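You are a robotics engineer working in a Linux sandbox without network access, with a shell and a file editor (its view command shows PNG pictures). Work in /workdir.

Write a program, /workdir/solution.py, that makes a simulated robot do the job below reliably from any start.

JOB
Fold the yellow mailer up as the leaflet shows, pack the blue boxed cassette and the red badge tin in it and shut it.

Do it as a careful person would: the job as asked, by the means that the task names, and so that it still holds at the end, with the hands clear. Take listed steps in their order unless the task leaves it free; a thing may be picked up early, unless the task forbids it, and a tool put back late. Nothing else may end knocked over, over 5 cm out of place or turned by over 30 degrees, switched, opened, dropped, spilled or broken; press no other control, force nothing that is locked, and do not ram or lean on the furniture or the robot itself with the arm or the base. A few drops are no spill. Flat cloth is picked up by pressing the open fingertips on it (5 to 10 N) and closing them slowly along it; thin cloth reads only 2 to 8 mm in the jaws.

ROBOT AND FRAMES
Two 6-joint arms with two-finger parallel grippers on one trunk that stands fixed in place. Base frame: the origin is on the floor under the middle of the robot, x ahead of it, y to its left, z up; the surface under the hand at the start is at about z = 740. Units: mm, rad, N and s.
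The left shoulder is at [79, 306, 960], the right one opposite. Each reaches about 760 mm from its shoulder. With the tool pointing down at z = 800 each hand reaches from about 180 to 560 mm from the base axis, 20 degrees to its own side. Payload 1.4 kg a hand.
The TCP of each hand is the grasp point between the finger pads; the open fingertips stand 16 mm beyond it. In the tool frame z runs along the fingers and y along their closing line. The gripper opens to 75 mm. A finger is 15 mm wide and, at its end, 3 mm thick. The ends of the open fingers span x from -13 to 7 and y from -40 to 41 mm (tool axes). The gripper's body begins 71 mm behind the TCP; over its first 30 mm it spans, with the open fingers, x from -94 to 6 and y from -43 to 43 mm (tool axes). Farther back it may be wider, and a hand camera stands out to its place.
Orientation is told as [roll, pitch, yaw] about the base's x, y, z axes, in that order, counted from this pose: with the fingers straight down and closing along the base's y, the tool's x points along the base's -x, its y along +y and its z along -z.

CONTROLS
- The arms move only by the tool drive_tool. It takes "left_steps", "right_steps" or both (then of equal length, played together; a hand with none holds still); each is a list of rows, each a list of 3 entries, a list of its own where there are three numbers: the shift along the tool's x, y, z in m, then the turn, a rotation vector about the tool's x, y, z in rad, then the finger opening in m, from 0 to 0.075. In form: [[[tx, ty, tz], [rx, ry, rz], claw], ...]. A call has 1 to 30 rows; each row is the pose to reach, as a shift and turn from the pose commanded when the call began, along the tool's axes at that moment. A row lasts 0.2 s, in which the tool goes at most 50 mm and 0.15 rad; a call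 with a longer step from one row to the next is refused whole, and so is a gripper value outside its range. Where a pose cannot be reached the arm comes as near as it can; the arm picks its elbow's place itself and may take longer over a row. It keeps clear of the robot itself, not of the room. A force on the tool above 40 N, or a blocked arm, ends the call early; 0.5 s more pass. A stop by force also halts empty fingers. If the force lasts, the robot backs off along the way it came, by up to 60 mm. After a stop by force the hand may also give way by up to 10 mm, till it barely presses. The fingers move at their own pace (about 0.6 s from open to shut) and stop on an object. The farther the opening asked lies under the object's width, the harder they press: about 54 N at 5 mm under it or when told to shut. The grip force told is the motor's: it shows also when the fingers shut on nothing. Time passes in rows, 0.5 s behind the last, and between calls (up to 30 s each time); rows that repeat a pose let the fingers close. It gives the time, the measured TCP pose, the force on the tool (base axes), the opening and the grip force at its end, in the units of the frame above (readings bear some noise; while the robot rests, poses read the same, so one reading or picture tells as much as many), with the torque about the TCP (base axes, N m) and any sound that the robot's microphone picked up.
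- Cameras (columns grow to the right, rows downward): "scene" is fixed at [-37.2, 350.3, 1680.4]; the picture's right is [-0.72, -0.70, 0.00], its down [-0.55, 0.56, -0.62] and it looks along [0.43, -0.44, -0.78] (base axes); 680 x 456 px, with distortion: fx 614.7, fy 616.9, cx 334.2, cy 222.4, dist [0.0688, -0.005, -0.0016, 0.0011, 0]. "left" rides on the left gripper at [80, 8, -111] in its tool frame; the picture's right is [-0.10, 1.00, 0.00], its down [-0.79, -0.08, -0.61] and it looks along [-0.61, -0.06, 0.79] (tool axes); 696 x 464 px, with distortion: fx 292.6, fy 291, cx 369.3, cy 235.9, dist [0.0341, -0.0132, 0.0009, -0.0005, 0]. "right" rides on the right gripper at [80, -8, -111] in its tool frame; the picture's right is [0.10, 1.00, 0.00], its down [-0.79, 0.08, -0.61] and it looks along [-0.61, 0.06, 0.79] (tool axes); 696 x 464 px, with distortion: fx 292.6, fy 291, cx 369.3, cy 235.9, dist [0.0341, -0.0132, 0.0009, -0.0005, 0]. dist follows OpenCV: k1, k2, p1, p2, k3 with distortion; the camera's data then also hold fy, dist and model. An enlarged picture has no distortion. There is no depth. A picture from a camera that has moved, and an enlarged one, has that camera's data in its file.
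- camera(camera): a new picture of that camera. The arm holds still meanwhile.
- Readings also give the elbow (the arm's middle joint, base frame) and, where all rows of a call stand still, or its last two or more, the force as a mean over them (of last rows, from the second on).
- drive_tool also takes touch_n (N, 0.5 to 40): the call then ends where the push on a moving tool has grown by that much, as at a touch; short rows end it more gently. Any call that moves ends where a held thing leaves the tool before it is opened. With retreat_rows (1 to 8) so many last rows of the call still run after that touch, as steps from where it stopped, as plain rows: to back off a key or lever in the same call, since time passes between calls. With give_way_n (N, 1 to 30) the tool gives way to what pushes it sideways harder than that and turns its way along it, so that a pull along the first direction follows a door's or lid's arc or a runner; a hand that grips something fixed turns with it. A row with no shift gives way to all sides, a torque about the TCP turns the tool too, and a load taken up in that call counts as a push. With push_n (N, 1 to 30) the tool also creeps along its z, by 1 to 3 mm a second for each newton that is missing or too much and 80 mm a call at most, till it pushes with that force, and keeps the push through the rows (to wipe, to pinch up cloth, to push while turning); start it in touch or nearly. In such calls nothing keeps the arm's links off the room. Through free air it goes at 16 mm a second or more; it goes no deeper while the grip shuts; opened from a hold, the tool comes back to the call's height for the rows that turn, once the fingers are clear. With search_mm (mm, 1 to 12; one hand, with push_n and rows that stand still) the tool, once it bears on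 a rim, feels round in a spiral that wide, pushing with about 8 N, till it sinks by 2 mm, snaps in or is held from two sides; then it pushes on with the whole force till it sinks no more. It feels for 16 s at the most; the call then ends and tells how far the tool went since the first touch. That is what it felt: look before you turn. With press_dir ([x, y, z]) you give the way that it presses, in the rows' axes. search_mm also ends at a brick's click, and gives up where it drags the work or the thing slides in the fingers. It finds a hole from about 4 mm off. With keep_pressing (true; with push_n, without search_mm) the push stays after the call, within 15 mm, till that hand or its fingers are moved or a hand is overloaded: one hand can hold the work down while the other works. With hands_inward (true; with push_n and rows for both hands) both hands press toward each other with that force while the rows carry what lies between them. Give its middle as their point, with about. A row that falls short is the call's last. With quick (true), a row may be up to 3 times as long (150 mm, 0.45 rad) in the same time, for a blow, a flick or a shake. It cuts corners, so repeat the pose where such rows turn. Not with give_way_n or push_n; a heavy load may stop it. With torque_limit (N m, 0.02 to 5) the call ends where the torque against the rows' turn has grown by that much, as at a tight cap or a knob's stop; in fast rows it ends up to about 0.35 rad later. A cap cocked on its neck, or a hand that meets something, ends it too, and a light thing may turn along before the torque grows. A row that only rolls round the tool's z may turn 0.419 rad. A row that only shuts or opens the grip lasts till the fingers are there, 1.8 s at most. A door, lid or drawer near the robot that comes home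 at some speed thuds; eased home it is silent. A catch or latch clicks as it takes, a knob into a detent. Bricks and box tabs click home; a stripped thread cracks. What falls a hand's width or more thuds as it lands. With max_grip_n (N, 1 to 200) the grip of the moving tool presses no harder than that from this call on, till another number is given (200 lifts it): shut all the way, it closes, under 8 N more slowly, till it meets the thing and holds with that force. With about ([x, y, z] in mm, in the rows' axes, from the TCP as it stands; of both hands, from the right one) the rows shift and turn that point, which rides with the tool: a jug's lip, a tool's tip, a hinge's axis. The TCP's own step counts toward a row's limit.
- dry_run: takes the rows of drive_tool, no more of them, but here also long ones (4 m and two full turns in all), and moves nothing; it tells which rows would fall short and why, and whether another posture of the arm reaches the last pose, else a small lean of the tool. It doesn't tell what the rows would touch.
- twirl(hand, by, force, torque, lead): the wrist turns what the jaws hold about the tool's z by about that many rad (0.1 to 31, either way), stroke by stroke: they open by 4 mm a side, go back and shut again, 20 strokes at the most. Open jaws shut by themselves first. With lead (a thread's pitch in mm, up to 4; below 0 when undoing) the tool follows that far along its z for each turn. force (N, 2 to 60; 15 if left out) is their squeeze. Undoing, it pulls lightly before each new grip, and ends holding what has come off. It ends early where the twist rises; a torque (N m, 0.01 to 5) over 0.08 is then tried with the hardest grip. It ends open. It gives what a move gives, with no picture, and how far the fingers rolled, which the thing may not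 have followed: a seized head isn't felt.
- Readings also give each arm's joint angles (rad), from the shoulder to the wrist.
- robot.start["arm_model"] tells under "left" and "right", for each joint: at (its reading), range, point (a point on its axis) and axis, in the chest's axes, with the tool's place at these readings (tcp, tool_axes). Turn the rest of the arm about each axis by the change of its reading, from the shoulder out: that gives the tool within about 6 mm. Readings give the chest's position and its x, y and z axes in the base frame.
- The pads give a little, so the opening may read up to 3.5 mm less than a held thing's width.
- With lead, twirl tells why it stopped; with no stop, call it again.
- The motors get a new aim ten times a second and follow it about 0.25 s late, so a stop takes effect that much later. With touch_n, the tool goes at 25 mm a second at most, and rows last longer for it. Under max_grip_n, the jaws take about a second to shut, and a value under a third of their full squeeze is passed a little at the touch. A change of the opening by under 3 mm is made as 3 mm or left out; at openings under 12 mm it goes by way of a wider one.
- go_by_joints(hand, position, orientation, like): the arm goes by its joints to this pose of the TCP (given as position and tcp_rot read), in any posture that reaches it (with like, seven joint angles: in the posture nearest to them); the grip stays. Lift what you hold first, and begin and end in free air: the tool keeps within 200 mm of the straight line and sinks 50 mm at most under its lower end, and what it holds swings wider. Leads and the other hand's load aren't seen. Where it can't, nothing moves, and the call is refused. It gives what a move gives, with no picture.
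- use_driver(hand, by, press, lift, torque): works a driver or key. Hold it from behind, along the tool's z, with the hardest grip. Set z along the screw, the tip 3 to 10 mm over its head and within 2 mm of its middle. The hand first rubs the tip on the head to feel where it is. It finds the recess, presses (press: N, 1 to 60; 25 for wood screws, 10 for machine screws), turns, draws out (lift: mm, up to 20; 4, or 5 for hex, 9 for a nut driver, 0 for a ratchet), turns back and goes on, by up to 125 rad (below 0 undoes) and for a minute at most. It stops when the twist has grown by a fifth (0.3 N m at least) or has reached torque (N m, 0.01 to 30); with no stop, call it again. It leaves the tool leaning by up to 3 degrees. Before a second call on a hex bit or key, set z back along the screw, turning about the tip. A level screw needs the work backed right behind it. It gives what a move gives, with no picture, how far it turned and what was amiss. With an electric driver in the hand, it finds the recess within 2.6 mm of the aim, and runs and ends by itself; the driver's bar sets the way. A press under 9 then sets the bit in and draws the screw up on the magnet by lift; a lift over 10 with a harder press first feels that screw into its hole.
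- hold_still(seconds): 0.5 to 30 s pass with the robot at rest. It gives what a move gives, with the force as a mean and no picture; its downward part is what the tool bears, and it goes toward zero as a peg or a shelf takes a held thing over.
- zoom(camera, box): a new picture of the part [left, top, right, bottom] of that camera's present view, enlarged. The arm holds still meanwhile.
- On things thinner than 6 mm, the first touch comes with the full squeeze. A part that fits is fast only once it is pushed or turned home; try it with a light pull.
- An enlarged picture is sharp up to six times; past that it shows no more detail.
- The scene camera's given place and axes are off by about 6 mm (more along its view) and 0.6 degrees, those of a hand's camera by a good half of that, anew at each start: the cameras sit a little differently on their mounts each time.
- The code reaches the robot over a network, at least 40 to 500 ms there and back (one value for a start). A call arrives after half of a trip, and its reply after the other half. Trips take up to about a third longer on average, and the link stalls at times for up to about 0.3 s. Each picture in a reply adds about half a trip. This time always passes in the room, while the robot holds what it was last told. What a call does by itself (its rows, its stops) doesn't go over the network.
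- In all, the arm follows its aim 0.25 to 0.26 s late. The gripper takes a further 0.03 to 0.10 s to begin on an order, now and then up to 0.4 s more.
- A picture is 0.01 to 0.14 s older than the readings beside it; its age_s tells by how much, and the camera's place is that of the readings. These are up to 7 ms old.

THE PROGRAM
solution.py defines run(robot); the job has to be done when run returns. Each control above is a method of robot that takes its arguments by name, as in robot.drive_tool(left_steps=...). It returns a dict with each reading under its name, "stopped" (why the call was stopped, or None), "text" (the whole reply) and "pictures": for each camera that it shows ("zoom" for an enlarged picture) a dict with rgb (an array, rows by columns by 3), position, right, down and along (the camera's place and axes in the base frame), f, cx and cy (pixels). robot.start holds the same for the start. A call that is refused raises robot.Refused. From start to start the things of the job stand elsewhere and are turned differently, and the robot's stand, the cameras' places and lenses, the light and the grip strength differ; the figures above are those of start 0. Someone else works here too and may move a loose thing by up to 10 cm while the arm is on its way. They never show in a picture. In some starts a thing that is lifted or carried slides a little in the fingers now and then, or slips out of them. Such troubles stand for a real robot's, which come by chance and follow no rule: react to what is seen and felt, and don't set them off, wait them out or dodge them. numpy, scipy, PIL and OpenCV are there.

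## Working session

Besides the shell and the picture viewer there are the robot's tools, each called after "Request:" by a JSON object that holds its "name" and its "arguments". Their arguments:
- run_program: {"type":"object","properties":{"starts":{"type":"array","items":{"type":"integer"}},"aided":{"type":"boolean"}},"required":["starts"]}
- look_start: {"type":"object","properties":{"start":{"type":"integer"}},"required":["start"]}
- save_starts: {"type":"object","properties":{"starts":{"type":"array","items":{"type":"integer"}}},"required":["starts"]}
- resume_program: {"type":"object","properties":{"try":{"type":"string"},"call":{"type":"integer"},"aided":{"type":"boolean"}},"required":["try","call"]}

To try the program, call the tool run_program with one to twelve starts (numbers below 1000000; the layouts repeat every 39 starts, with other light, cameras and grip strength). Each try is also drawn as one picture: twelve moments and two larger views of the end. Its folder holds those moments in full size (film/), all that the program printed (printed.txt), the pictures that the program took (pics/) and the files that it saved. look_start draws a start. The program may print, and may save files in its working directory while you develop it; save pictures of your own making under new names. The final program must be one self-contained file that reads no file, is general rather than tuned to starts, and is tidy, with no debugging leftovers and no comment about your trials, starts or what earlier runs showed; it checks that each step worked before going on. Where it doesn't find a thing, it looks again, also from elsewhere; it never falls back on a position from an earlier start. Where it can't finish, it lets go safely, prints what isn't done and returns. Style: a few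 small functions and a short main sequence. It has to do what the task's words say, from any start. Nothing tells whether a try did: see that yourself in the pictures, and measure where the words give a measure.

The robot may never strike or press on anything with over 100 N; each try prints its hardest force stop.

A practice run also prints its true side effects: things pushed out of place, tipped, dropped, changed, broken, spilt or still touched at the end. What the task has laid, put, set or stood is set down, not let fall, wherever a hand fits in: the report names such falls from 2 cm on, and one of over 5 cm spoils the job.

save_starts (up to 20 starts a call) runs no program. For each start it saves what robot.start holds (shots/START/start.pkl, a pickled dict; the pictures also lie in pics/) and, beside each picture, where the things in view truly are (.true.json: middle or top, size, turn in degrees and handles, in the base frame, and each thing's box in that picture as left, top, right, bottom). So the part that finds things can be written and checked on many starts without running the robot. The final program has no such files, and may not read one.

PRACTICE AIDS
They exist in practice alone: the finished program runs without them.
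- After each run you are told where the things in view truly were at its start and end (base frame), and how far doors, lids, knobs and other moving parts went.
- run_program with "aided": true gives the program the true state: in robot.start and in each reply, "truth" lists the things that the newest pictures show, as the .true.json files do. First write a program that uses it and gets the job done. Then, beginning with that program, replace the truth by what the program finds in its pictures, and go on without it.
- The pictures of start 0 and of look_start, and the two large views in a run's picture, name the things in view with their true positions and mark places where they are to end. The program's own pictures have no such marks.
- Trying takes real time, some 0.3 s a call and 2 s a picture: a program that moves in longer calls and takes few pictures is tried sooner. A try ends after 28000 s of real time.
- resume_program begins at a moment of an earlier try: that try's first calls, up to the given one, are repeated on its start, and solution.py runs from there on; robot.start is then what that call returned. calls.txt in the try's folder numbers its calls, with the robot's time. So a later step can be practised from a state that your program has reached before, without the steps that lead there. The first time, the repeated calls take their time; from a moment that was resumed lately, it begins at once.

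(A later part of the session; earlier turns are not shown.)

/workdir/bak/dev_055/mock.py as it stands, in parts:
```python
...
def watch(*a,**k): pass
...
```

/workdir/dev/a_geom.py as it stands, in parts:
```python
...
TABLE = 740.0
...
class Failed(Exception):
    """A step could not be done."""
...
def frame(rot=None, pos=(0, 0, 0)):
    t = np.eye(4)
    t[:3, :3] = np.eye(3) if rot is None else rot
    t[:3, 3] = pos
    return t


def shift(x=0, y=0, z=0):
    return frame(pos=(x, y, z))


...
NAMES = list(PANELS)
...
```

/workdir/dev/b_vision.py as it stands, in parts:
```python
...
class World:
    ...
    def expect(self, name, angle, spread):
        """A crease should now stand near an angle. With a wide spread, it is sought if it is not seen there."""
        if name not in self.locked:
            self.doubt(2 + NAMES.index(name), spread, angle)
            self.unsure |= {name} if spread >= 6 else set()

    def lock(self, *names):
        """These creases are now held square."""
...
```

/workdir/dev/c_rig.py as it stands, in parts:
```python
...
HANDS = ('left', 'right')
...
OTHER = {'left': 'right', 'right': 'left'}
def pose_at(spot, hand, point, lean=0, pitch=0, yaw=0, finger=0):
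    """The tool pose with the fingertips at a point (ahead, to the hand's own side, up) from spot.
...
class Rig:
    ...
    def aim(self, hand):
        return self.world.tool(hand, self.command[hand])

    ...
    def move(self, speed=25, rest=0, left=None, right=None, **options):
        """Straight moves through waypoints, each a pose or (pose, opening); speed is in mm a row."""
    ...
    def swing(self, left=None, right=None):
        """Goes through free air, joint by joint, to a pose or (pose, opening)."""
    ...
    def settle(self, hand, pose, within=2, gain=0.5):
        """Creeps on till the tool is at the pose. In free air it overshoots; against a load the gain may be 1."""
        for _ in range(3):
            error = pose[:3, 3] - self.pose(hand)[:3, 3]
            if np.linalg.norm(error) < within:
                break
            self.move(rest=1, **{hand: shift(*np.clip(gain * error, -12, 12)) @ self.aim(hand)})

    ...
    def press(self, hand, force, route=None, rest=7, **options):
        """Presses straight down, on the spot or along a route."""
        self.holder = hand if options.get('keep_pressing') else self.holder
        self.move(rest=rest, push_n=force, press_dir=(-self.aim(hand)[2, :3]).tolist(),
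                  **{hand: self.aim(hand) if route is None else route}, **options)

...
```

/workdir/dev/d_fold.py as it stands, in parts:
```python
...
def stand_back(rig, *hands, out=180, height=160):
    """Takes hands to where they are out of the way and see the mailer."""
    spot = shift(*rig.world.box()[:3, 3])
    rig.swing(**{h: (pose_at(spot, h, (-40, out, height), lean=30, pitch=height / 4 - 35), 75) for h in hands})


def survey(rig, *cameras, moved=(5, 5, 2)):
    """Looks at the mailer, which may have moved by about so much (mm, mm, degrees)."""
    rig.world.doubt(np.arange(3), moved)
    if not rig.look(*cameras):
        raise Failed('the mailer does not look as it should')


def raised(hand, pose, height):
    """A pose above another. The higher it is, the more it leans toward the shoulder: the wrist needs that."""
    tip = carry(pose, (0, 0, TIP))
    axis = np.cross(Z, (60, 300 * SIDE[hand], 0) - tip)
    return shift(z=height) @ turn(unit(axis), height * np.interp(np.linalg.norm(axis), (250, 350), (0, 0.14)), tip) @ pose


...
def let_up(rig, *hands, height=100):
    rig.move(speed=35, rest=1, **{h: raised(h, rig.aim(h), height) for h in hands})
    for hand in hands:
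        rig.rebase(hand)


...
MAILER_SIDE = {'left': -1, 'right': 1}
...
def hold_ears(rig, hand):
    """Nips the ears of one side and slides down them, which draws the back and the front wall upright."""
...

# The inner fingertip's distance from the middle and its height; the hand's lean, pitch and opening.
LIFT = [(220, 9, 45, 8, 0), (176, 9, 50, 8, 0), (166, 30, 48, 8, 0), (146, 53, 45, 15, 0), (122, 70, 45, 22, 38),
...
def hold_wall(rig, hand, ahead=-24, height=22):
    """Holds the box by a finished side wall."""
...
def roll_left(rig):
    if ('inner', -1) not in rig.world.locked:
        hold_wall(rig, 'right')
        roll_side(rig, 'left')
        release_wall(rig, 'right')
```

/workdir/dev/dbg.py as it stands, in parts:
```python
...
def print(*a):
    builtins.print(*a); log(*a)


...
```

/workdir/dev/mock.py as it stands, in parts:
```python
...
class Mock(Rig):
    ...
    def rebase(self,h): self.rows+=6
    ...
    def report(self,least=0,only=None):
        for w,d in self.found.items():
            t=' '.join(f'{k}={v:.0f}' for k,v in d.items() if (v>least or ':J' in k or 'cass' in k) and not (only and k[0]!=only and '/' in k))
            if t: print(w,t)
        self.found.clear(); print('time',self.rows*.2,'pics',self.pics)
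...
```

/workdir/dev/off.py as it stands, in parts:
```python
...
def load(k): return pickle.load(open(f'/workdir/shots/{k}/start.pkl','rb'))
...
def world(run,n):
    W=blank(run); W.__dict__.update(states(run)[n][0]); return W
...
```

```bash
cd /workdir; for r in 057 058 059; do echo == $r; ./lg $r:1 . 200; done; for s in 0 1 2 5 7; do echo == 056 $s; ./lg 056:$s "rolling the right" 190 | grep -E "up |rolled|squeez|press|STEP|home" | head -n 14; done
```

```text
== 057
resumed 056_start1 368 STEP 0.6
[368] STEP rolling the right wall t=672.4
[385] nipped l tips [3 78 9 3 80 9] lead [-9 -0 -14] F [-6 6 17] gap 2.6 front=87 back=93
[386] look r [86] 0s box [388 -165 -93] err [-7 8 1] front 87/87 back 92/93
[394] up r tips [3 -80 51 1 -52 81] lead [-4 -5 -8] F [-0 -2 5] gap 40.0 outR=83 topR=6 innR=71
[397] rolled r tips [15 -75 13 14 -42 16] lead [4 -10 -1] F [0 2 3] gap 33.6 feR=90 beR=90 outR=90 topR=10 innR=140
[399] squeezed r tips [18 -83 15 17 -61 16] lead [1 -8 0] F [3 1 -4] gap 21.4 feR=90 beR=90 outR=90 innR=131
[399] PROBLEM the inner wall does not come down roll_side:1168 < roll_right:1199 t=None
[408] look lr [86] 0s box [384 -159 -92] err [-4 5 1] back 83 outR 53/52 topR 35/27! innR 71/80!
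 [415] drive_tool: stopped in row 1 (left hand): the force on the tool passed its limit at 45 N (the readings are from after the stop); the commanded pose is now the measured one | 
[415] PROBLEM stopped in row 1 (left hand): the force on the tool passed its limit at 45 N (the readings are from after the stop); the commanded pose is now the measured one play:701 < _p:1753 < move:
[423] look lr [90] 0s box [384 -155 -92] err [-6 7 1] feR 96/89! topR 35/27! innR 72/79!
 [429] drive_tool: stopped in row 1 (left hand): the force on the tool passed its limit at 52 N (the readings are from after the stop); the commanded pose is now the measured one | 
[429] PROBLEM stopped in row 1 (left hand): the force on the tool passed its limit at 52 N (the readings are from after the stop); the commanded pose is now the measured one play:701 < _p:1753 < move:
[437] look lr [90] 0s box [387 -153 -92] err [-6 6 1] feR 96/89! topR 34/27! innR 73/79!
[453] nipped l tips [1 79 5 1 81 5] lead [-2 1 -14] F [-2 1 17] gap 2.6 front=92 back=92 topR=27 innR=79
[454] look r [86] 0s box [385 -151 -93] err [-6 6 1] front 92/92 back 93/92 topR 34/27!
[460] up r tips [-4 -88 43 -4 -60 69] lead [2 3 2] F [0 -5 1] gap 38.4 feR=89 outR=86 topR=26 innR=79
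 [462] drive_tool: stopped in row 11 (right hand): the held thing left the tool; the commanded pose is now the measured one | 
[464] rolled r tips [11 -85 10 10 -52 11] lead [8 -0 3] F [-2 -1 3] gap 33.0 front=86 back=88 feR=89 outR=89 topR=37 innR=117
[466] squeezed r tips [13 -85 12 13 -75 12] lead [6 0 4] F [3 1 -2] gap 9.6 front=86 back=88 feR=90 outR=90 topR=57 innR=122
 [467] drive_tool: stopped in row 11 (right hand): the force on the tool passed its limit at 47 N (the readings are from after the stop); the commanded pose is now the measured one | heard: click, cli
[467] PROBLEM stopped in row 11 (right hand): the force on the tool passed its limit at 47 N (the readings are from after the stop); the commanded pose is now the measured one play:701 < _p:1753 < mov
Stopped: stopped in row 11 (right hand): the force on the tool passed its limit at 47 N (the readings are from after the stop); the commanded pose is now the measured one. Not done: rolling the right 
== 058
resumed 056_start1 368 STEP 0.6
[368] STEP rolling the right wall t=0
[385] nipped l tips [4 78 7 4 80 7] lead [-10 0 -12] F [-7 7 16] gap 2.6 front=93 back=93
[386] look r [85] 0s box [392 -165 -94] err [-7 8 1] front 93/93 back 92/93
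[394] up r tips [4 -81 52 2 -53 81] lead [-5 -4 -8] F [1 -2 3] gap 40.0 outR=81 topR=7 innR=72
[397] rolled r tips [16 -75 13 15 -43 16] lead [4 -9 -1] F [-0 2 3] gap 32.0 front=86 beR=90 outR=90 topR=13 innR=139
[399] squeezed r tips [15 -81 14 15 -73 14] lead [4 -3 2] F [4 3 -8] gap 8.3 front=87 beR=90 outR=90 topR=57 innR=122
[401] eased 0 r tips [20 -82 6 20 -73 6] lead [-1 -3 -4] F [-7 -0 14] gap 9.0 front=87 beR=90 outR=90 topR=60 innR=119
 [402] row 10 (right hand): FORCE 43 N | 
[403] pressed 0 r tips [22 -81 6 22 -72 6] lead [0 0 0] F [-5 0 14] gap 9.0 front=87 beR=90 outR=90 topR=61 innR=119
 [404] row 3 (right hand): FORCE 46 N | 
[405] pressed 0 r tips [22 -81 6 22 -72 6] lead [0 0 0] F [-5 -1 11] gap 9.0 front=87 beR=90 outR=90 innR=119
 [406] row 3 (right hand): FORCE 56 N | 
[407] pressed 0 r tips [23 -81 6 23 -72 6] lead [0 0 0] F [-1 1 10] gap 9.0 front=87 beR=90 outR=90 innR=119
[407] PROBLEM the tabs do not click into their slots roll_side:1176 < roll_right:1201 t=742.9
[416] look lr NOT FOUND [15, 14, 15, 12] 2s box [392 -165 -94] err [18 25 8] TILT 58 front 93/79! beR 97/89! outR 52/41! topR 32/27 innR 80/61!
[417] look lr NOT FOUND [21, 20, 16, 15] 2s box [452 -215 -272] err [78 -25 -170] TILT 58 front 93/79! beR 97/89! outR 52/41! topR 32/27 innR 80/61!
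[420] look lr NOT FOUND [12, 13, 18, 14] 2s box [452 -215 -272] err [78 -25 -170] TILT 58 front 93/79! back 92/76! beR 97/89! outR 52/41! topR 32/27 innR 80/61!
[421] look lr NOT FOUND [11, 12, 11, 12] 2s box [427 -210 -327] err [53 -20 135] TILT 58 front 93/79! back 92/76! beR 97/89! outR 52/41! topR 32/27 innR 80/61!
[424] look lr NOT FOUND [12, 18, 21, 20] 2s box [427 -210 -327] err [53 -20 135] TILT 58 front 93/79! back 92/76! beR 97/89! outR 52/41! topR 32/27 innR 80/61!
[425] look lr NOT FOUND [21, 20, 14, 21] 2s box [442 -220 -274] err [68 -30 -172] TILT 58 front 93/79! back 92/76! beR 97/89! outR 52/41! topR 32/27 innR 80/61!
[425] PROBLEM the mailer is not to be seen find_mailer:1518 t=777.9
[432] look lr NOT FOUND [22, 21, 13, 14] 2s box [442 -220 -274] err [68 -30 -172] TILT 58 front 93/79! beR 97/89! outR 52/41! topR 32/27 innR 80/61!
[433] look lr NOT FOUND [13, 14, 13, 14] 2s box [462 -220 -274] err [88 -30 -172] TILT 58 front 93/79! beR 97/89! outR 52/41! topR 32/27 innR 80/61!
[436] look lr NOT FOUND [14, 14, 12, 16] 2s box [462 -220 -274] err [88 -30 -172] TILT 58 front 93/79! back 92/76! outR 52/41! topR 32/27 innR 80/61!
[437] look lr NOT FOUND [12, 13, 11, 15] 2s box [432 -210 -332] err [58 -20 130] TILT 58 front 93/79! back 92/76! outR 52/41! topR 32/27 innR 80/61!
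[440] look lr NOT FOUND [22, 14, 20, 21] 2s box [432 -210 -332] err [58 -20 130] TILT 58 front 93/79! back 92/76! beR 97/89! outR 52/41! topR 32/27 innR 80/61!
[441] look lr NOT FOUND [13, 16, 13, 20] 2s box [442 -220 -274] err [68 -30 -172] TILT 58 front 93/79! back 92/76! beR 97/89! outR 52/41! topR 32/27 innR 80/61!
[441] PROBLEM the mailer is not to be seen find_mailer:1518 t=813.1
[448] look lr NOT FOUND [23, 21, 11, 15] 2s box [442 -220 -274] err [68 -30 -172] TILT 58 front 93/79! beR 97/89! outR 52/41! topR 32/27 innR 80/61!
[449] look lr NOT FOUND [12, 13, 12, 13] 3s box [462 -220 -274] err [88 -30 -172] TILT 58 front 93/79! beR 97/89! outR 52/41! topR 32/27 innR 80/61!
[452] look lr NOT FOUND [12, 15, 15, 19] 2s box [462 -220 -274] err [88 -30 -172] TILT 58 front 93/79! back 92/76! outR 52/41! topR 32/27 innR 80/61!
[453] look lr NOT FOUND [10, 12, 10, 17] 2s box [432 -215 -329] err [58 -25 133] TILT 58 front 93/79! back 92/76! outR 52/41! topR 32/27 innR 80/61!
[456] look lr NOT FOUND [19, 15, 18, 23] 2s box [432 -215 -329] err [58 -25 133] TILT 58 front 93/79! back 92/76! beR 97/89! outR 52/41! topR 32/27 innR 80/61!
[457] look lr NOT FOUND [14, 16, 14, 14] 2s box [442 -220 -274] err [68 -30 -172] TILT 58 front 93/79! back 92/76! beR 97/89! outR 52/41! topR 32/27 innR 80/61!
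[457] PROBLEM the mailer is not to be seen find_mailer:1518 t=848.3
Stopped: the mailer is not to be seen. Not done: rolling the right wall
== 059
resumed 056_start1 368 STEP 0.6
[368] STEP rolling the right wall t=672.4
[385] nipped l tips [2 78 6 2 80 6] lead [-9 0 -11] F [-4 2 16] gap 2.6 front=91 back=93
[386] look r [83] 0s box [393 -166 -93] err [-8 8 1] front 91/91 back 92/93
[394] up r tips [0 -80 49 -1 -54 76] lead [-2 -4 -4] F [3 -4 -2] gap 37.8 outR=15 topR=6 innR=121
[397] rolled r tips [29 -81 19 29 -46 21] lead [-1 -5 -4] F [-0 -1 4] gap 34.6 front=86 outR=8 topR=1
[399] squeezed r tips [31 -80 21 31 -78 21] lead [-4 -1 -3] F [1 1 -0] gap 1.9 front=86 back=87 beR=92 outR=8 topR=1
[401] eased 0 r tips [31 -83 21 31 -73 21] lead [-4 -2 -3] F [-0 1 -2] gap 9.9 front=86 back=87 beR=92 outR=8 topR=1
[403] pressed 0 r tips [30 -83 16 30 -73 16] lead [-3 -2 -4] F [-1 0 4] gap 9.9 front=86 back=87 beR=92 outR=8 topR=1
[405] pressed 0 r tips [31 -83 10 31 -73 10] lead [-3 -2 -4] F [-1 -0 5] gap 10.2 front=86 back=87 beR=91 outR=8 topR=1
[407] pressed 0 r tips [38 -81 10 38 -71 10] lead [-10 -4 -10] F [-1 -1 7] gap 10.2 back=87 beR=91 outR=8 topR=1
[409] pressed 0 r tips [44 -80 11 44 -70 11] lead [-17 -5 -17] F [-12 -2 23] gap 10.2 back=87 beR=91 outR=8 topR=1
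[411] pressed 0 r tips [51 -79 10 51 -69 10] lead [-24 -6 -22] F [-1 -0 12] gap 10.2 back=86 outR=8 topR=1
[413] pressed 0 r tips [56 -78 8 56 -68 8] lead [-29 -7 -26] F [-2 -2 16] gap 10.2 back=77 outR=8 topR=1
~~^^^^^
 File "solution.py", line 1202, in roll_right
 roll_side(rig, 'right', loosen=True)
 ~~~~~~~~~^^^^^^^^^^^^^^^^^^^^^^^^^^^
 File "solution.py", line 1177, in roll_side
 raise Failed('the tabs do not click into their slots')
<run_path>.Failed: the tabs do not click into their slots

== 056 0
[407] STEP rolling the right wall t=756.0
[431] up r tips [-4 -85 45 -4 -58 72] lead [2 1 0] F [2 -8 0] gap 38.1 beR=102 outR=91 topR=40 innR=46 feL=93
[440] squeezed r tips [1 -85 3 1 -76 3] lead [-3 0 -5] F [-8 -0 23] gap 8.6 outR=90 topR=75 innR=105 feL=93
[448] pressed 2 r tips [0 -79 63 0 -79 63] lead [2 0 7] F [-5 -1 22] gap 0.0 outR=90 topR=88 innR=93 feL=93
[455] STEP rolling the left wall t=854.7
[467] up l tips [-1 54 78 -0 81 51] lead [-1 3 -6] F [-4 7 4] gap 38.1 beL=91 outL=90 topL=12 innL=60
[476] squeezed l tips [2 72 7 2 81 7] lead [-4 4 -9] F [-0 -2 11] gap 8.6 beL=90 outL=90 topL=59 innL=121
[484] pressed 0 l tips [4 76 65 4 76 65] lead [-2 1 6] F [-3 1 21] gap 0.0 beL=94 outL=49 innL=89
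[493] pressed 0 l tips [-22 77 65 -22 77 65] lead [-3 -2 4] F [-5 8 19] gap 0.0 feL=96 beL=95 outL=49 innL=89
[502] pressed 0 l tips [26 76 64 26 76 64] lead [-3 2 5] F [-2 3 21] gap 0.0 feL=98 beL=97 outL=50 innL=89
[504] PROBLEM the tabs do not click into their slots press_home:1188 < roll_side:1169 < roll_left:1218 t=953.4
[525] up l tips [-2 59 73 -1 86 46] lead [-1 -1 -1] F [-5 6 2] gap 37.8 topR=86 beL=92 outL=86 topL=32 innL=82
[535] squeezed l tips [3 71 7 3 80 7] lead [-5 5 -9] F [-2 6 10] gap 8.9 topR=86 beL=90 outL=90 topL=59 innL=120
[542] pressed 0 l tips [4 75 65 4 75 65] lead [-2 0 4] F [-5 4 20] gap 0.0 topR=86 beL=93 innL=87
== 056 1
[368] STEP rolling the right wall t=672.4
[393] up r tips [1 -86 46 -0 -58 73] lead [-2 1 -1] F [-1 -8 4] gap 38.4 outR=91 topR=8 innR=78
[403] squeezed r tips [5 -82 3 5 -72 3] lead [-7 -3 -5] F [-5 -0 15] gap 9.9 back=88 feR=90 beR=90 outR=90 topR=58 innR=121
[410] pressed 0 r tips [5 -77 63 5 -77 63] lead [2 -1 8] F [-9 -1 26] gap 0.0 back=88 beR=92 innR=90
[419] pressed 0 r tips [-21 -77 63 -21 -77 63] lead [3 -0 8] F [-8 -1 22] gap 0.0 back=88 outR=51 innR=90
[427] pressed 0 r tips [26 -78 62 26 -78 62] lead [2 2 8] F [-8 0 25] gap 0.0 back=88 outR=50 innR=90
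[429] PROBLEM the tabs do not click into their slots press_home:1188 < roll_side:1169 < roll_right:1210 t=787.3
[460] up r tips [-2 -92 40 -2 -63 66] lead [0 7 5] F [-0 -8 2] gap 38.4 outR=80 topR=27 innR=83
[469] squeezed r tips [1 -84 3 1 -74 3] lead [-3 -2 -5] F [-5 1 20] gap 9.9 front=87 back=88 feR=90 beR=90 outR=90 topR=58 innR=120
[476] pressed 0 r tips [0 -79 63 0 -79 63] lead [3 1 7] F [-8 -1 25] gap 0.0 front=86 back=88 feR=91 beR=90 innR=88
[484] pressed 0 r tips [-26 -78 63 -26 -78 63] lead [2 -0 7] F [-6 -1 24] gap 0.0 front=86 back=88 beR=91 outR=51 innR=88
[493] pressed 0 r tips [23 -79 62 23 -79 62] lead [2 2 8] F [-6 0 26] gap 0.0 front=86 back=88 beR=92 outR=50 innR=88
[495] PROBLEM the tabs do not click into their slots press_home:1188 < roll_side:1169 < roll_right:1210 t=910.5
[526] up r tips [-1 -94 39 -1 -66 64] lead [-1 9 7] F [-1 -7 2] gap 38.4 outR=73 topR=26 innR=92
== 056 2
[384] STEP rolling the right wall t=734.4
[410] up r tips [1 -80 53 -0 -54 80] lead [-3 -4 -8] F [-1 -4 4] gap 37.7 outR=90 topR=15 innR=50
[419] squeezed r tips [0 -80 2 0 -70 2] lead [-2 -5 -4] F [-4 -1 11] gap 10.6 feR=90 outR=90 topR=56 innR=121
[425] pressed 0 r tips [-1 -76 62 -1 -76 62] lead [2 1 9] F [-8 -2 26] gap 0.0 outR=51 innR=90
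[434] pressed 0 r tips [-26 -75 62 -26 -75 62] lead [3 -1 9] F [-8 -3 23] gap 0.0 outR=49 innR=90
[442] pressed 0 r tips [23 -75 62 23 -75 62] lead [1 1 9] F [-10 -4 23] gap 0.0 back=86 beR=96 outR=48 innR=91
[444] PROBLEM the tabs do not click into their slots press_home:1188 < roll_side:1169 < roll_right:1210 t=848.9
[489] up r tips [-3 -92 41 -2 -64 68] lead [0 7 4] F [-1 -6 5] gap 38.4 outR=82 topR=25 innR=83
[498] squeezed r tips [0 -82 2 0 -73 3] lead [-2 -3 -4] F [-7 -3 16] gap 9.9 front=87 feR=90 outR=90 topR=58 innR=120
[504] pressed 0 r tips [-0 -79 62 -0 -79 62] lead [1 2 7] F [-6 -3 22] gap 0.0 front=87 feR=92 innR=88
[511] pressed 0 r tips [-27 -78 63 -27 -78 63] lead [2 0 7] F [-7 -2 24] gap 0.0 front=87 outR=50 innR=88
[518] pressed 0 r tips [22 -75 63 22 -75 63] lead [1 -2 6] F [-8 -2 24] gap 0.0 front=87 back=85 beR=101 innR=88
[520] PROBLEM the tabs do not click into their slots press_home:1188 < roll_side:1169 < roll_right:1210 t=992.8
[550] up r tips [-2 -92 41 -2 -64 67] lead [0 7 4] F [-1 -8 5] gap 38.4 outR=79 topR=27 innR=83
== 056 5
[420] STEP rolling the right wall t=740.5
[444] up r tips [1 -85 47 0 -58 74] lead [-3 1 -2] F [1 -8 3] gap 38.0 outR=90 topR=14 innR=70
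[453] squeezed r tips [3 -83 3 3 -73 3] lead [-5 -2 -5] F [-6 -1 17] gap 9.9 feR=90 outR=90 topR=58 innR=121
[460] pressed 0 r tips [3 -78 63 3 -78 63] lead [3 0 7] F [-6 -1 22] gap 0.0 innR=90
[467] pressed 0 r tips [-24 -78 63 -24 -78 63] lead [3 -0 8] F [-6 0 24] gap 0.0 outR=50 innR=90
[474] pressed 0 r tips [24 -79 62 24 -79 62] lead [2 1 8] F [-11 -1 26] gap 0.0 outR=49 innR=90
[476] PROBLEM the tabs do not click into their slots press_home:1188 < roll_side:1169 < roll_right:1210 t=848.8
[507] up r tips [-3 -92 40 -3 -64 67] lead [1 7 5] F [-0 -10 1] gap 38.8 outR=79 topR=26 innR=84
[517] squeezed r tips [-0 -81 3 -0 -72 3] lead [-2 -4 -5] F [-5 -2 21] gap 9.1 feR=90 outR=90 topR=60 innR=119
[524] pressed 0 r tips [-0 -77 62 -0 -77 62] lead [2 -1 8] F [-9 -1 26] gap 0.0 innR=87
[531] pressed 0 r tips [-28 -78 63 -28 -78 63] lead [2 1 7] F [-9 -3 23] gap 0.0 outR=51 innR=87
[537] pressed 0 r tips [20 -78 63 20 -78 63] lead [2 2 8] F [-6 -1 23] gap 0.0 outR=50 innR=88
[539] PROBLEM the tabs do not click into their slots press_home:1188 < roll_side:1169 < roll_right:1210 t=966.3
[569] up r tips [-2 -93 41 -2 -65 67] lead [-0 8 5] F [-2 -10 4] gap 38.4 outR=67 topR=26 innR=89 feL=92
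== 056 7
[392] STEP rolling the right wall t=690.0
[418] up r tips [1 -82 52 -0 -56 79] lead [-3 -2 -8] F [-1 -5 6] gap 38.2 outR=90 topR=13 innR=55
[428] squeezed r tips [2 -83 2 2 -74 2] lead [-4 -2 -4] F [-5 -2 11] gap 9.4 front=88 feR=90 outR=90 topR=59 innR=120 beL=84
[433] pressed 0 r tips [1 -79 62 1 -79 62] lead [0 1 8] F [-5 -1 22] gap 0.0 feR=91 outR=51 innR=90 beL=84
[440] pressed 0 r tips [-25 -79 62 -25 -79 62] lead [2 0 7] F [-5 -2 24] gap 0.0 front=88 feR=92 outR=50 innR=90 beL=84
[449] pressed 0 r tips [24 -79 62 24 -79 62] lead [2 0 8] F [-9 -2 23] gap 0.0 feR=93 outR=49 innR=90 beL=84
[451] PROBLEM the tabs do not click into their slots press_home:1188 < roll_side:1169 < roll_right:1210 t=801.1
[483] up r tips [-3 -92 40 -3 -64 67] lead [1 8 5] F [-0 -6 6] gap 38.4 feR=93 outR=78 topR=27 innR=84
[493] squeezed r tips [1 -84 3 1 -75 3] lead [-3 -1 -5] F [-0 0 14] gap 8.9 front=88 feR=90 outR=90 topR=60 innR=120 beL=84
[500] pressed 0 r tips [1 -79 63 1 -79 63] lead [2 1 8] F [-8 -3 24] gap 0.0 feR=92 innR=87 beL=84
[507] pressed 0 r tips [-26 -80 63 -26 -80 63] lead [1 1 7] F [-6 -2 25] gap 0.0 front=88 feR=93 innR=87 beL=84
[515] pressed 0 r tips [22 -80 63 22 -80 63] lead [2 1 8] F [-10 -3 23] gap 0.0 feR=94 outR=51 innR=88 beL=84
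[517] PROBLEM the tabs do not click into their slots press_home:1188 < roll_side:1169 < roll_right:1210 t=921.1
[547] up r tips [-1 -96 38 -1 -68 64] lead [-1 11 7] F [0 -8 3] gap 38.4 outR=70 topR=26 innR=90
```

```bash
cd /workdir; cat dev/off.py
```

```text
"""offline helpers: exec the dev modules, load a start"""
import pickle, sys, glob, os
for f in ('a_geom','b_vision','c_rig','d_fold','e_pack','f_main'):
    exec(compile(open(f'/workdir/dev/{f}.py').read(), f, 'exec'))
_src = open('/workdir/dev/dbg.py').read()
exec(_src[:_src.index('class Spy')].replace("open('log.txt', 'a') if __name__ != '__main__' else None", 'None').replace('def print(', 'def _print('))
def trace(*a): pass
def watch(*a, **k): pass
def truly(*a): pass
def load(k): return pickle.load(open(f'/workdir/shots/{k}/start.pkl','rb'))
def rdir(run):
    a, b = run.split(':') if ':' in run else (run, None)
    return sorted(glob.glob(f'/workdir/runs/{a}_start{b}' if b else f'/workdir/runs/{a}*'))[-1]
def moves(run): return loads(rdir(run) + '/moves.pkl')
def jacobian(ch,q):
    links=ch.links(q); now=links[-1]@ch.tool
    axes=np.array([t[:3,:3]@a for t,a in zip(links,ch.axes)])
    arms=now[:3,3]-np.array([carry(t,p) for t,p in zip(links,ch.points)])
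    return np.hstack([np.cross(axes,arms)/1000,axes]).T
_ST = {}
def states(run):
    if run not in _ST: _ST[run] = {n: (w, r) for n, w, r in loads(rdir(run) + '/states.pkl')}
    return _ST[run]
def blank(run): return World(pickle.load(open(rdir(run) + '/start.pkl','rb')))
def world(run,n):
    W=blank(run); W.__dict__.update(states(run)[n][0]); return W
def show(run,calls,hand=None,local=True):
    for m in moves(run):
        if m['n'] in calls:
            W=world(run,m['n']-1)
            B=inv(W.box()@turn(Z,-90*np.round(W.x[2]/90))) if local else shift(z=-740)
            for h in ([hand] if hand else m['moved']):
                P=B@W.tool(h,m['joints'][h]); A=B@W.tool(h,m['command'][h]); g=m['raw'][h+'_finger_gap']/2
                print(m['n'],h[0],'tips',carry(P,[(1.5,-g,TIP),(1.5,g,TIP)]).ravel().round(),'lead',(carry(A,(0,0,TIP))-carry(P,(0,0,TIP))).round(),rotvec(A@inv(P)).round(),'F',np.round(m['raw'][h+'_ft_force']),m['opts'].get('push_n',''),m['out'] or '')
def picture(run, camera, pic):
    f = f'{rdir(run)}/pics/{pic["call"]:03d}_{camera}.png'
    if not os.path.exists(f): return pickle.load(open(rdir(run) + '/start.pkl','rb'))['pictures'][camera]
    return pic | {'rgb': cv2.imread(f)[..., ::-1]}
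def looks(run): return loads(rdir(run) + '/looks.pkl')
def fitdata(run, look):
    if isinstance(look, int): look = [l for l in looks(run) if l[0] == look][-1]
    n, before, args, x, ok = look
    W = blank(run); W.__dict__.update(copy.deepcopy(before)); truth = {}
    for a in args: truth.update(a[1].get('truth', {}))
    return W, [W.masked(View(c, picture(run, c, p), j, g)) for c, p, j, g in args], truth
```

```bash
cd /workdir; grep -n "^LIFT" runs/056_start1/solution.py; sed -n '/^LIFT/,/^def hold_wall/p' runs/056_start1/solution.py; cat dev/mock.py | head -n 90; cat /tmp/t5.py
```

```text
1136:LIFT = [(220, 9, 45, 8, 0), (176, 9, 50, 8, 0), (166, 30, 48, 8, 0), (146, 53, 45, 15, 0), (122, 70, 45, 22, 38),
LIFT = [(220, 9, 45, 8, 0), (176, 9, 50, 8, 0), (166, 30, 48, 8, 0), (146, 53, 45, 15, 0), (122, 70, 45, 22, 38),
        (90, 78, 45, 25, 38), (57, 72, 45, 25, 39)]
ROLL = [(57, 47, 45, 25, 39), (55, 32, 30, 25, 34), (53, 16, 14, 25, 33), (52, 0, 2, 25, 33),
        (69, 11, 0, 25, 16), (76, 8, 0, 25, 8.5), (76, -2, 0, 25, 8.5)]


def roll_side(rig, hand, loosen=False):
    """Lifts a side strip and rolls it over the ears: the inner finger folds, the outer one backs the wall."""
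    spot, side, holder = rig.spot(), MAILER_SIDE[hand], OTHER[hand]
    lift, roll = ([(pose_at(spot, hand, (-2, out, height), lean=lean, pitch=pitch, finger=-opening / 2), opening)
                   for out, height, lean, pitch, opening in rows] for rows in (LIFT, ROLL))
    rig.swing(**{hand: (raised(hand, lift[0][0], 80), 0)})
    rig.move(**{hand: lift[0]})
    rig.settle(hand, lift[0][0])
    rig.move(speed=10, **{hand: lift[1:4]})
    rig.move(speed=8, rest=1, **{hand: lift[4:]})
    watch(rig, 'up', hand)
    for name, angle in (('outer', 55), ('top', 32), ('inner', 65)):
        rig.world.expect((name, side), angle, 15)
    if loosen:
        rig.press(holder, 15, (rig.aim(holder), 16), rest=4, keep_pressing=True)
    rig.move(speed=6, rest=1, **{hand: roll[0]})
    rig.press(hand, 12, rest=59)
    watch(rig, 'creased', hand)
    rig.rebase(hand)
    rig.clicks = 0
    rig.move(speed=6, rest=1, **{hand: roll[1:4]})
    rig.move(speed=2, rest=6, max_grip_n=200, **{hand: roll[4:]})
    watch(rig, 'squeezed', hand)
    if rig.gaps[hand] > 11:
        raise Failed('the inner wall does not come down')
    wall = rig.tip(hand)
    rig.move(rest=3, **{hand: (rig.aim(hand), 30)})
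    press_home(rig, hand, shift(*wall[:2], TABLE + 66) @ frame(spot[:3, :3]))
    rig.world.lock('front', 'back', *[(name, side) for name in ('outer', 'top', 'inner', 'front ear', 'back ear')])
    let_up(rig, hand, height=50)
    stand_back(rig, hand)
    survey(rig, hand, moved=(4, 4, 2))


def press_home(rig, hand, top):
    """Presses on the top of a rolled wall till both of its tabs have clicked into their slots."""
    for ahead in (0, -26, 22):
        pose = pose_at(top, hand, (ahead, 0, 0), pitch=25)
        rig.move(rest=3, **{hand: [shift(z=22) @ pose, (shift(z=22) @ pose, 0)]})
        rig.move(rest=1, **{hand: shift(z=6) @ pose})
        rig.settle(hand, shift(z=6) @ pose, within=1.5)
        rig.press(hand, 20, rest=10)
        watch(rig, f'pressed {rig.clicks}', hand)
        if rig.clicks >= 2:
            return
        let_up(rig, hand, height=22)
    raise Failed('the tabs do not click into their slots')


def hold_wall(rig, hand, ahead=-24, height=22):
"""offline: perfect robot, reports reach and clearance per calling function"""
import inspect, collections
from scipy.spatial import ConvexHull
exec(open('/workdir/dev/off.py').read())
def grid(outline):
    lo,hi=outline.min(0),outline.max(0)
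    g=np.stack(np.meshgrid(np.arange(lo[0],hi[0],6),np.arange(lo[1],hi[1],6)),-1).reshape(-1,2)
    g=g[[cv2.pointPolygonTest(outline.astype(np.float32),tuple(p),False)>=0 for p in g]]
    return np.c_[g,0*g[:,0]]
CLOUD={n:np.r_[grid(PANELS[n][3]),EDGE_POINTS[EDGE_OWNER==k]] for k,n in enumerate(NAMES)}
PIECES=['finger','finger','body','wrist','camera','stalk']
EQ=[ConvexHull(p).equations for p in hand_hulls(0)]
def surface(p):
    w=np.random.RandomState(0).dirichlet(np.ones(len(p))*.15,150); return np.r_[p,w@p]
def depth(tool,gap,pts):
    q=carry(inv(tool),pts); out=[]
    for k,e in enumerate(EQ):
        qq=q-(0,(gap/2,-gap/2,0,0,0,0)[k],0)
        out.append(-(qq@e[:,:3].T+e[:,3]).max(1).min())
    return out
def nm(n): return n if isinstance(n,str) else n[0]+'LR'[n[1]>0]
def arms_near(W,js):
    def links(h):
        ch=W.chains[h]; L=ch.links(js[h]); P=[carry(t,p) for t,p in zip(L,ch.points)]; T=L[-1]@ch.tool
        return {'fore':np.linspace(P[2],P[3],8),'hand':np.r_[np.linspace(P[3],P[4],3),np.linspace(P[4],carry(T,(-44,0,-90)),4)]}
    A,B=links('left'),links('right')
    return [(np.linalg.norm(A[a][:,None]-B[b][None],axis=2).min(),a,b) for a in A for b in B]
class Mock(Rig):
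    def __init__(self,start,box,stand=None):
        self.world=World(start); self.clicks=0; self.note(start); self.command=dict(self.joints); self.opening={h:75. for h in HANDS}
        self.world.x[:3]=box; self.found=collections.OrderedDict(); self.rows=0; self.pics=0; self.hit=True; self.carrying=None; self.places={}
        self.obst={} if stand is None else {'cassette':np.array([(stand[0]+a,stand[1]+b,818) for a in (-9,9) for b in range(-55,56,5)]),'stand':np.array([(stand[0]+a,stand[1]+b,760) for a in range(-35,36,10) for b in range(-65,66,10)])}
    def where(self):
        st=[f for f in inspect.stack(0) if f.filename in ('c_rig','d_fold','e_pack','f_main') and f.function not in ('where','move','swing','play','settle','press','<lambda>','<dictcomp>','<module>','set_crease')]
        return '<'.join(f'{f.function}:{f.lineno}' for f in st[:2])
    def put(self,w,k,v): d=self.found.setdefault(w,{}); d[k]=min(d.get(k,1e9),v) if k[:4]=='ARMS' else max(d.get(k,-1e9),v)
    def play(self,tracks,**o):
        w=self.where(); W=self.world
        obst={nm(n):carry(t,CLOUD[n]) for n,t in W.panels().items() if n!='base'}|self.obst
        n=len(next(iter(tracks.values()))); self.rows+=n+2.5*np.ceil(n/30)+2
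        for i in range(n):
            for h,t in tracks.items():
                d,a=apart(W.chains[h].pose(self.command[h]),W.chains[h].pose(t[i][0]))
                if d>50 or a>8.5: self.put(w,'STEP',max(d,a))
                self.command[h],self.opening[h]=t[i]
            self.joints=dict(self.command); self.gaps={h:max(g,self.least) for h,g in self.opening.items()}; self.clicks=2
            if i%3==0:
                for d,a,b in arms_near(W,self.joints):
                    if d<(150 if 'fore' in (a,b) else 125): self.put(w,f'ARMS {a}-{b}',d)
            for h in tracks:
                ch=W.chains[h]; q=self.joints[h]; m=np.minimum(q-ch.limits[0],ch.limits[1]-q)
                if m.min()<8: self.put(w,f'{h[0]}:J{JOINTS[m.argmin()]+1}',-m.min())
                if q[2]>self.ELBOW[1] or q[2]<self.ELBOW[0]: self.put(w,f'{h[0]}:elbow',q[2])
                if not self.hit: continue
                T=self.pose(h); g=self.gaps[h]
                for k,p in enumerate(hand_hulls(g)):
                    z=carry(T,p[4:] if k<2 else p)[:,2].min()-TABLE
                    if z<8: self.put(w,f'{h[0]}:{PIECES[k]}/table',-z)
                for k,p in enumerate(hand_hulls(g)):
                    q=carry(T,surface(p)); q=q[(q[:,2]<905)&(q[:,2]>790)&(abs(q[:,1])<470)]
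                    if len(q) and q[:,0].min()<185: self.put(w,f'{h[0]}:{PIECES[k]}/shelf',185-q[:,0].min())
                O=OTHER[h]; other={'hand':np.concatenate([carry(self.pose(O),surface(p)) for p in hand_hulls(self.gaps[O])])} if np.linalg.norm(T[:3,3]-self.pose(O)[:3,3])<330 else {}
                for name,pts in (obst|other).items():
                    for k,d in enumerate(depth(T,g,pts)):
                        if d>(-10 if name in('hand','cassette','stand') else -3): self.put(w,f'{h[0]}:{PIECES[k]}/{name}',d)
    ELBOW=(-1e9,1e9); least=0
    def wait(self,t): self.rows+=5*t
    def rebase(self,h): self.rows+=6
    def look(self,*c):
        self.pics+=len(c); W=self.world
        if W.angle('front ear' and ('front ear',-1))>50 and W.angle(('outer',1))<5 and not hasattr(self,'sag'):
            self.sag=1; W.expect('back',73,1); W.expect('lid',-25,1); W.expect('front',76,1)
        return True
    def view(self,*a): return None
    def report(self,least=0,only=None):
        for w,d in self.found.items():
            t=' '.join(f'{k}={v:.0f}' for k,v in d.items() if (v>least or ':J' in k or 'cass' in k) and not (only and k[0]!=only and '/' in k))
            if t: print(w,t)
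        self.found.clear(); print('time',self.rows*.2,'pics',self.pics)
World.touched=lambda *a: None

def seek(rig,name):
    hand=PICKER[name]; x,y=rig.places[name][:2,3]
    rig.swing(**{hand: (raised(hand, pose_at(shift(max(x - 25, 300), y, TABLE), hand, (0, 0, 0)), 135), 75)})
    return 'upright',rig.places[name]
exec(open('/workdir/dev/mock.py').read())
for stand,tin,last in (((346,243),(313,-442),-162),((552,429),(472,-410),-55),((447,196),(370,-489),-209)):
    r=Mock(load(1),(390,last,-90)); W=r.world; r.sag=1
    for n in NAMES[1:]: W.expect(n,{'lid':-25,'tuck':22}.get(n,0 if n[0]=='wing' else 90),1)
    r.places={'cassette':shift(*stand,TABLE),'tin':shift(*tin,TABLE)}
    find_thing=lambda w,v,name,h=0: (1,'flat',r.places[name] if r.places[name] is not None else W.box())
    try:
        r.least=9; stand_back(r,*HANDS); carry_box(r,shift(385,min(0,stand[1]-235),741.4)@turn(Z,-90))
        r.least=16; pack_cassette(r); r.least=49; pack_tin(r); r.least=9
        fold_wing(r,'left'); fold_wing(r,'right'); r.least=0; shut_lid(r)
    except Failed as e: print('FAILED',e)
    for w in list(r.found):
        if w.startswith(('tuck_in','track','squeeze_wing','twist_wing','shut_lid')): r.found[w]={a:b for a,b in r.found[w].items() if not any(t in a for t in ('wing','lid','tuck'))}
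    r.report(3)
```

```bash
cd /workdir; cp dev/d_fold.py bak/d_fold_059.py; python3 - <<'E'
import re
s=open('dev/d_fold.py').read()
a=s.index("# The inner fingertip's distance from the middle"); b=s.index("def hold_wall")
new='''# The fingertip's distance from the middle and its height, the hand's lean and, where they are open, the fingers' gap.
LIFT = [(220, 8, 45), (176, 6, 50), (152, 6, 55), (150, 20, 57), (140, 41, 61), (123, 58, 66), (101, 69, 70),
        (85, 78, 70), (68, 77, 70)]
RAISE = [(97, 91, 45, 75), (34, 91, 45, 75), (59, 77, 45, 36)]
CREASE = [(59, 58, 45, 35), (57, 47, 45, 39)]
ROLL = [(55, 32, 30, 34), (53, 16, 14, 33), (52, 0, 2, 33)]
SQUEEZE = [(69, 11, 0, 16), (76, 8, 0, 8.5), (76, -2, 0, 8.5)]


def iron_top(rig, hand):
    """Lifts a side strip and wipes over its narrow top, whose outer crease would not bend by itself."""
    spot, side = rig.spot(), MAILER_SIDE[hand]

    def tip(out, height, lean):
        return pose_at(spot, hand, (-12, out, height), lean=lean, pitch=10)
    rig.swing(**{hand: (raised(hand, tip(*LIFT[0]), 80), 0)})
    rig.move(**{hand: tip(*LIFT[0])})
    rig.settle(hand, tip(*LIFT[0]))
    rig.move(speed=8, **{hand: [tip(*row) for row in LIFT[1:3]]})
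    watch(rig, 'wedged', hand)
    rig.move(speed=8, **{hand: [tip(*row) for row in LIFT[3:6]]})
    watch(rig, 'half', hand)
    rig.move(speed=8, rest=1, **{hand: [tip(*row) for row in LIFT[6:]]})
    watch(rig, 'up', hand)
    rig.press(hand, 22, tip(58, 77, 70), speed=5, rest=6)
    watch(rig, 'down', hand)
    rig.press(hand, 22, tip(35, 77, 70), speed=2, rest=3)
    watch(rig, 'wiped', hand)
    rig.press(hand, 22, tip(30, 68, 56), speed=2, rest=22)
    watch(rig, 'ironed', hand)
    rig.move(speed=12, **{hand: [tip(65, 95, 60), tip(110, 125, 50)]})
    rig.rebase(hand)
    watch(rig, 'left', hand)
    for name, angle in (('outer', 50), ('top', 35), ('inner', 45)):
        rig.world.expect((name, side), angle, 15)


def roll_side(rig, hand, loosen=False):
    """Rolls a side strip over the ears: the inner finger folds, the outer one backs the wall."""
    spot, side, holder = rig.spot(), MAILER_SIDE[hand], OTHER[hand]

    def route(rows):
        return [(pose_at(spot, hand, (-2, out, height), lean=lean, pitch=25, finger=-opening / 2), opening)
                for out, height, lean, opening in rows]
    rig.swing(**{hand: (route(RAISE)[0][0] @ shift(z=-40), 75)})
    rig.move(speed=10, rest=1, **{hand: route(RAISE)})
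    watch(rig, 'raised', hand)
    if loosen:
        rig.press(holder, 15, (rig.aim(holder), 16), rest=4, keep_pressing=True)
    rig.move(speed=5, rest=1, **{hand: route(CREASE)})
    watch(rig, 'bent', hand)
    rig.press(hand, 12, rest=59)
    watch(rig, 'creased', hand)
    rig.rebase(hand)
    rig.clicks = 0
    rig.world.expect(('inner', side), 65, 15)
    rig.move(speed=6, rest=1, **{hand: route(ROLL)})
    watch(rig, 'rolled', hand)
    rig.move(speed=2, rest=6, max_grip_n=200, **{hand: route(SQUEEZE)})
    watch(rig, 'squeezed', hand)
    if not 6 < rig.gaps[hand] < 11:
        raise Failed('the inner wall does not come down')
    wall = rig.tip(hand)
    rig.move(rest=3, **{hand: (rig.aim(hand), 30)})
    press_home(rig, hand, shift(*wall[:2], TABLE + 66) @ frame(spot[:3, :3]))
    rig.world.lock('front', 'back', *[(name, side) for name in ('outer', 'top', 'inner', 'front ear', 'back ear')])
    let_up(rig, hand, height=50)
    stand_back(rig, hand)
    survey(rig, hand, moved=(4, 4, 2))


def press_home(rig, hand, top):
    """Presses on the top of a rolled wall till both of its tabs have clicked into their slots."""
    for ahead in (0, -26, 22):
        pose = pose_at(top, hand, (ahead, 0, 0), pitch=25)
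        rig.move(rest=3, **{hand: [shift(z=22) @ pose, (shift(z=22) @ pose, 0)]})
        rig.move(rest=1, **{hand: shift(z=6) @ pose})
        rig.settle(hand, shift(z=6) @ pose, within=1.5)
        rig.press(hand, 20, rest=10)
        watch(rig, f'pressed {rig.clicks}', hand)
        if rig.clicks >= 2:
            return
        let_up(rig, hand, height=22)
    raise Failed('the tabs do not click into their slots')


'''
s=s[:a]+new+s[b:]
s=s.replace("        roll_side(rig, 'right', loosen=True)","        iron_top(rig, 'right')\n        roll_side(rig, 'right', loosen=True)")
s=s.replace("        roll_side(rig, 'left')","        iron_top(rig, 'left')\n        roll_side(rig, 'left')")
open('dev/d_fold.py','w').write(s)
E
cat > /tmp/t6.py <<'E'
exec(open('/workdir/dev/mock.py').read())
for stand,x,last in (((346,243),375,-162),((552,429),395,-55),((447,196),375,-209),((447,196),410,-229)):
    r=Mock(load(1),(x,last,-90),stand); W=r.world; r.sag=1; r.holder=None
    for n in NAMES[1:]: W.expect(n,{'lid':-25,'tuck':22}.get(n,{'wing':0,'outer':0,'top':0,'inner':25}.get(n[0],90)),1)
    print(x,last)
    try:
        r.least=0; stand_back(r,*HANDS); hold_ears(r,'left'); iron_top(r,'right'); r.least=8.5; roll_side(r,'right',True); let_up(r,'left'); stand_back(r,'left')
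        hold_wall(r,'right'); r.least=0; iron_top(r,'left'); r.least=8.5; roll_side(r,'left')
    except Failed as e: print('FAILED',e)
    for w in list(r.found):
        r.found[w]={a:b for a,b in r.found[w].items() if not any(t in a for t in ('inner','outer','top','finger/'))}
    r.report(-10)
E
python3 /tmp/t6.py
```

```text
375 -162
hold_ears:349 l:body/lid=3 l:body/wingL=3
hold_ears:346 l:body/lid=-0 l:body/wingL=1
iron_top:385 r:body/wingR=-2 l:body/wingL=-2
roll_side:415 ARMS hand-hand=117
roll_side:420 ARMS hand-hand=123
press_home:432<roll_side:421 ARMS hand-hand=124
iron_top:383 l:body/wingL=-3
time 195.5 pics 4
395 -55
hold_ears:349 l:body/lid=3 l:body/wingL=3
hold_ears:346 l:body/lid=-0 l:body/wingL=1
iron_top:385 r:body/wingR=-2 l:body/wingL=-2
roll_side:413 ARMS hand-hand=123
roll_side:415 ARMS hand-hand=113
roll_side:420 ARMS hand-hand=118
press_home:432<roll_side:421 ARMS hand-hand=120
iron_top:383 l:body/wingL=-3
time 196.10000000000002 pics 4
375 -209
hold_ears:349 l:body/lid=3 l:body/wingL=3
hold_ears:346 l:body/lid=-0 l:body/wingL=1
iron_top:385 r:body/wingR=-2 l:body/wingL=-2
roll_side:415 ARMS hand-hand=122
iron_top:373 l:body/cassette=-9
iron_top:383 l:body/wingL=-3
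time 195.9 pics 4
410 -229
FAILED the left hand cannot reach [ 424. -149.  778.]
time 4.0 pics 0
```

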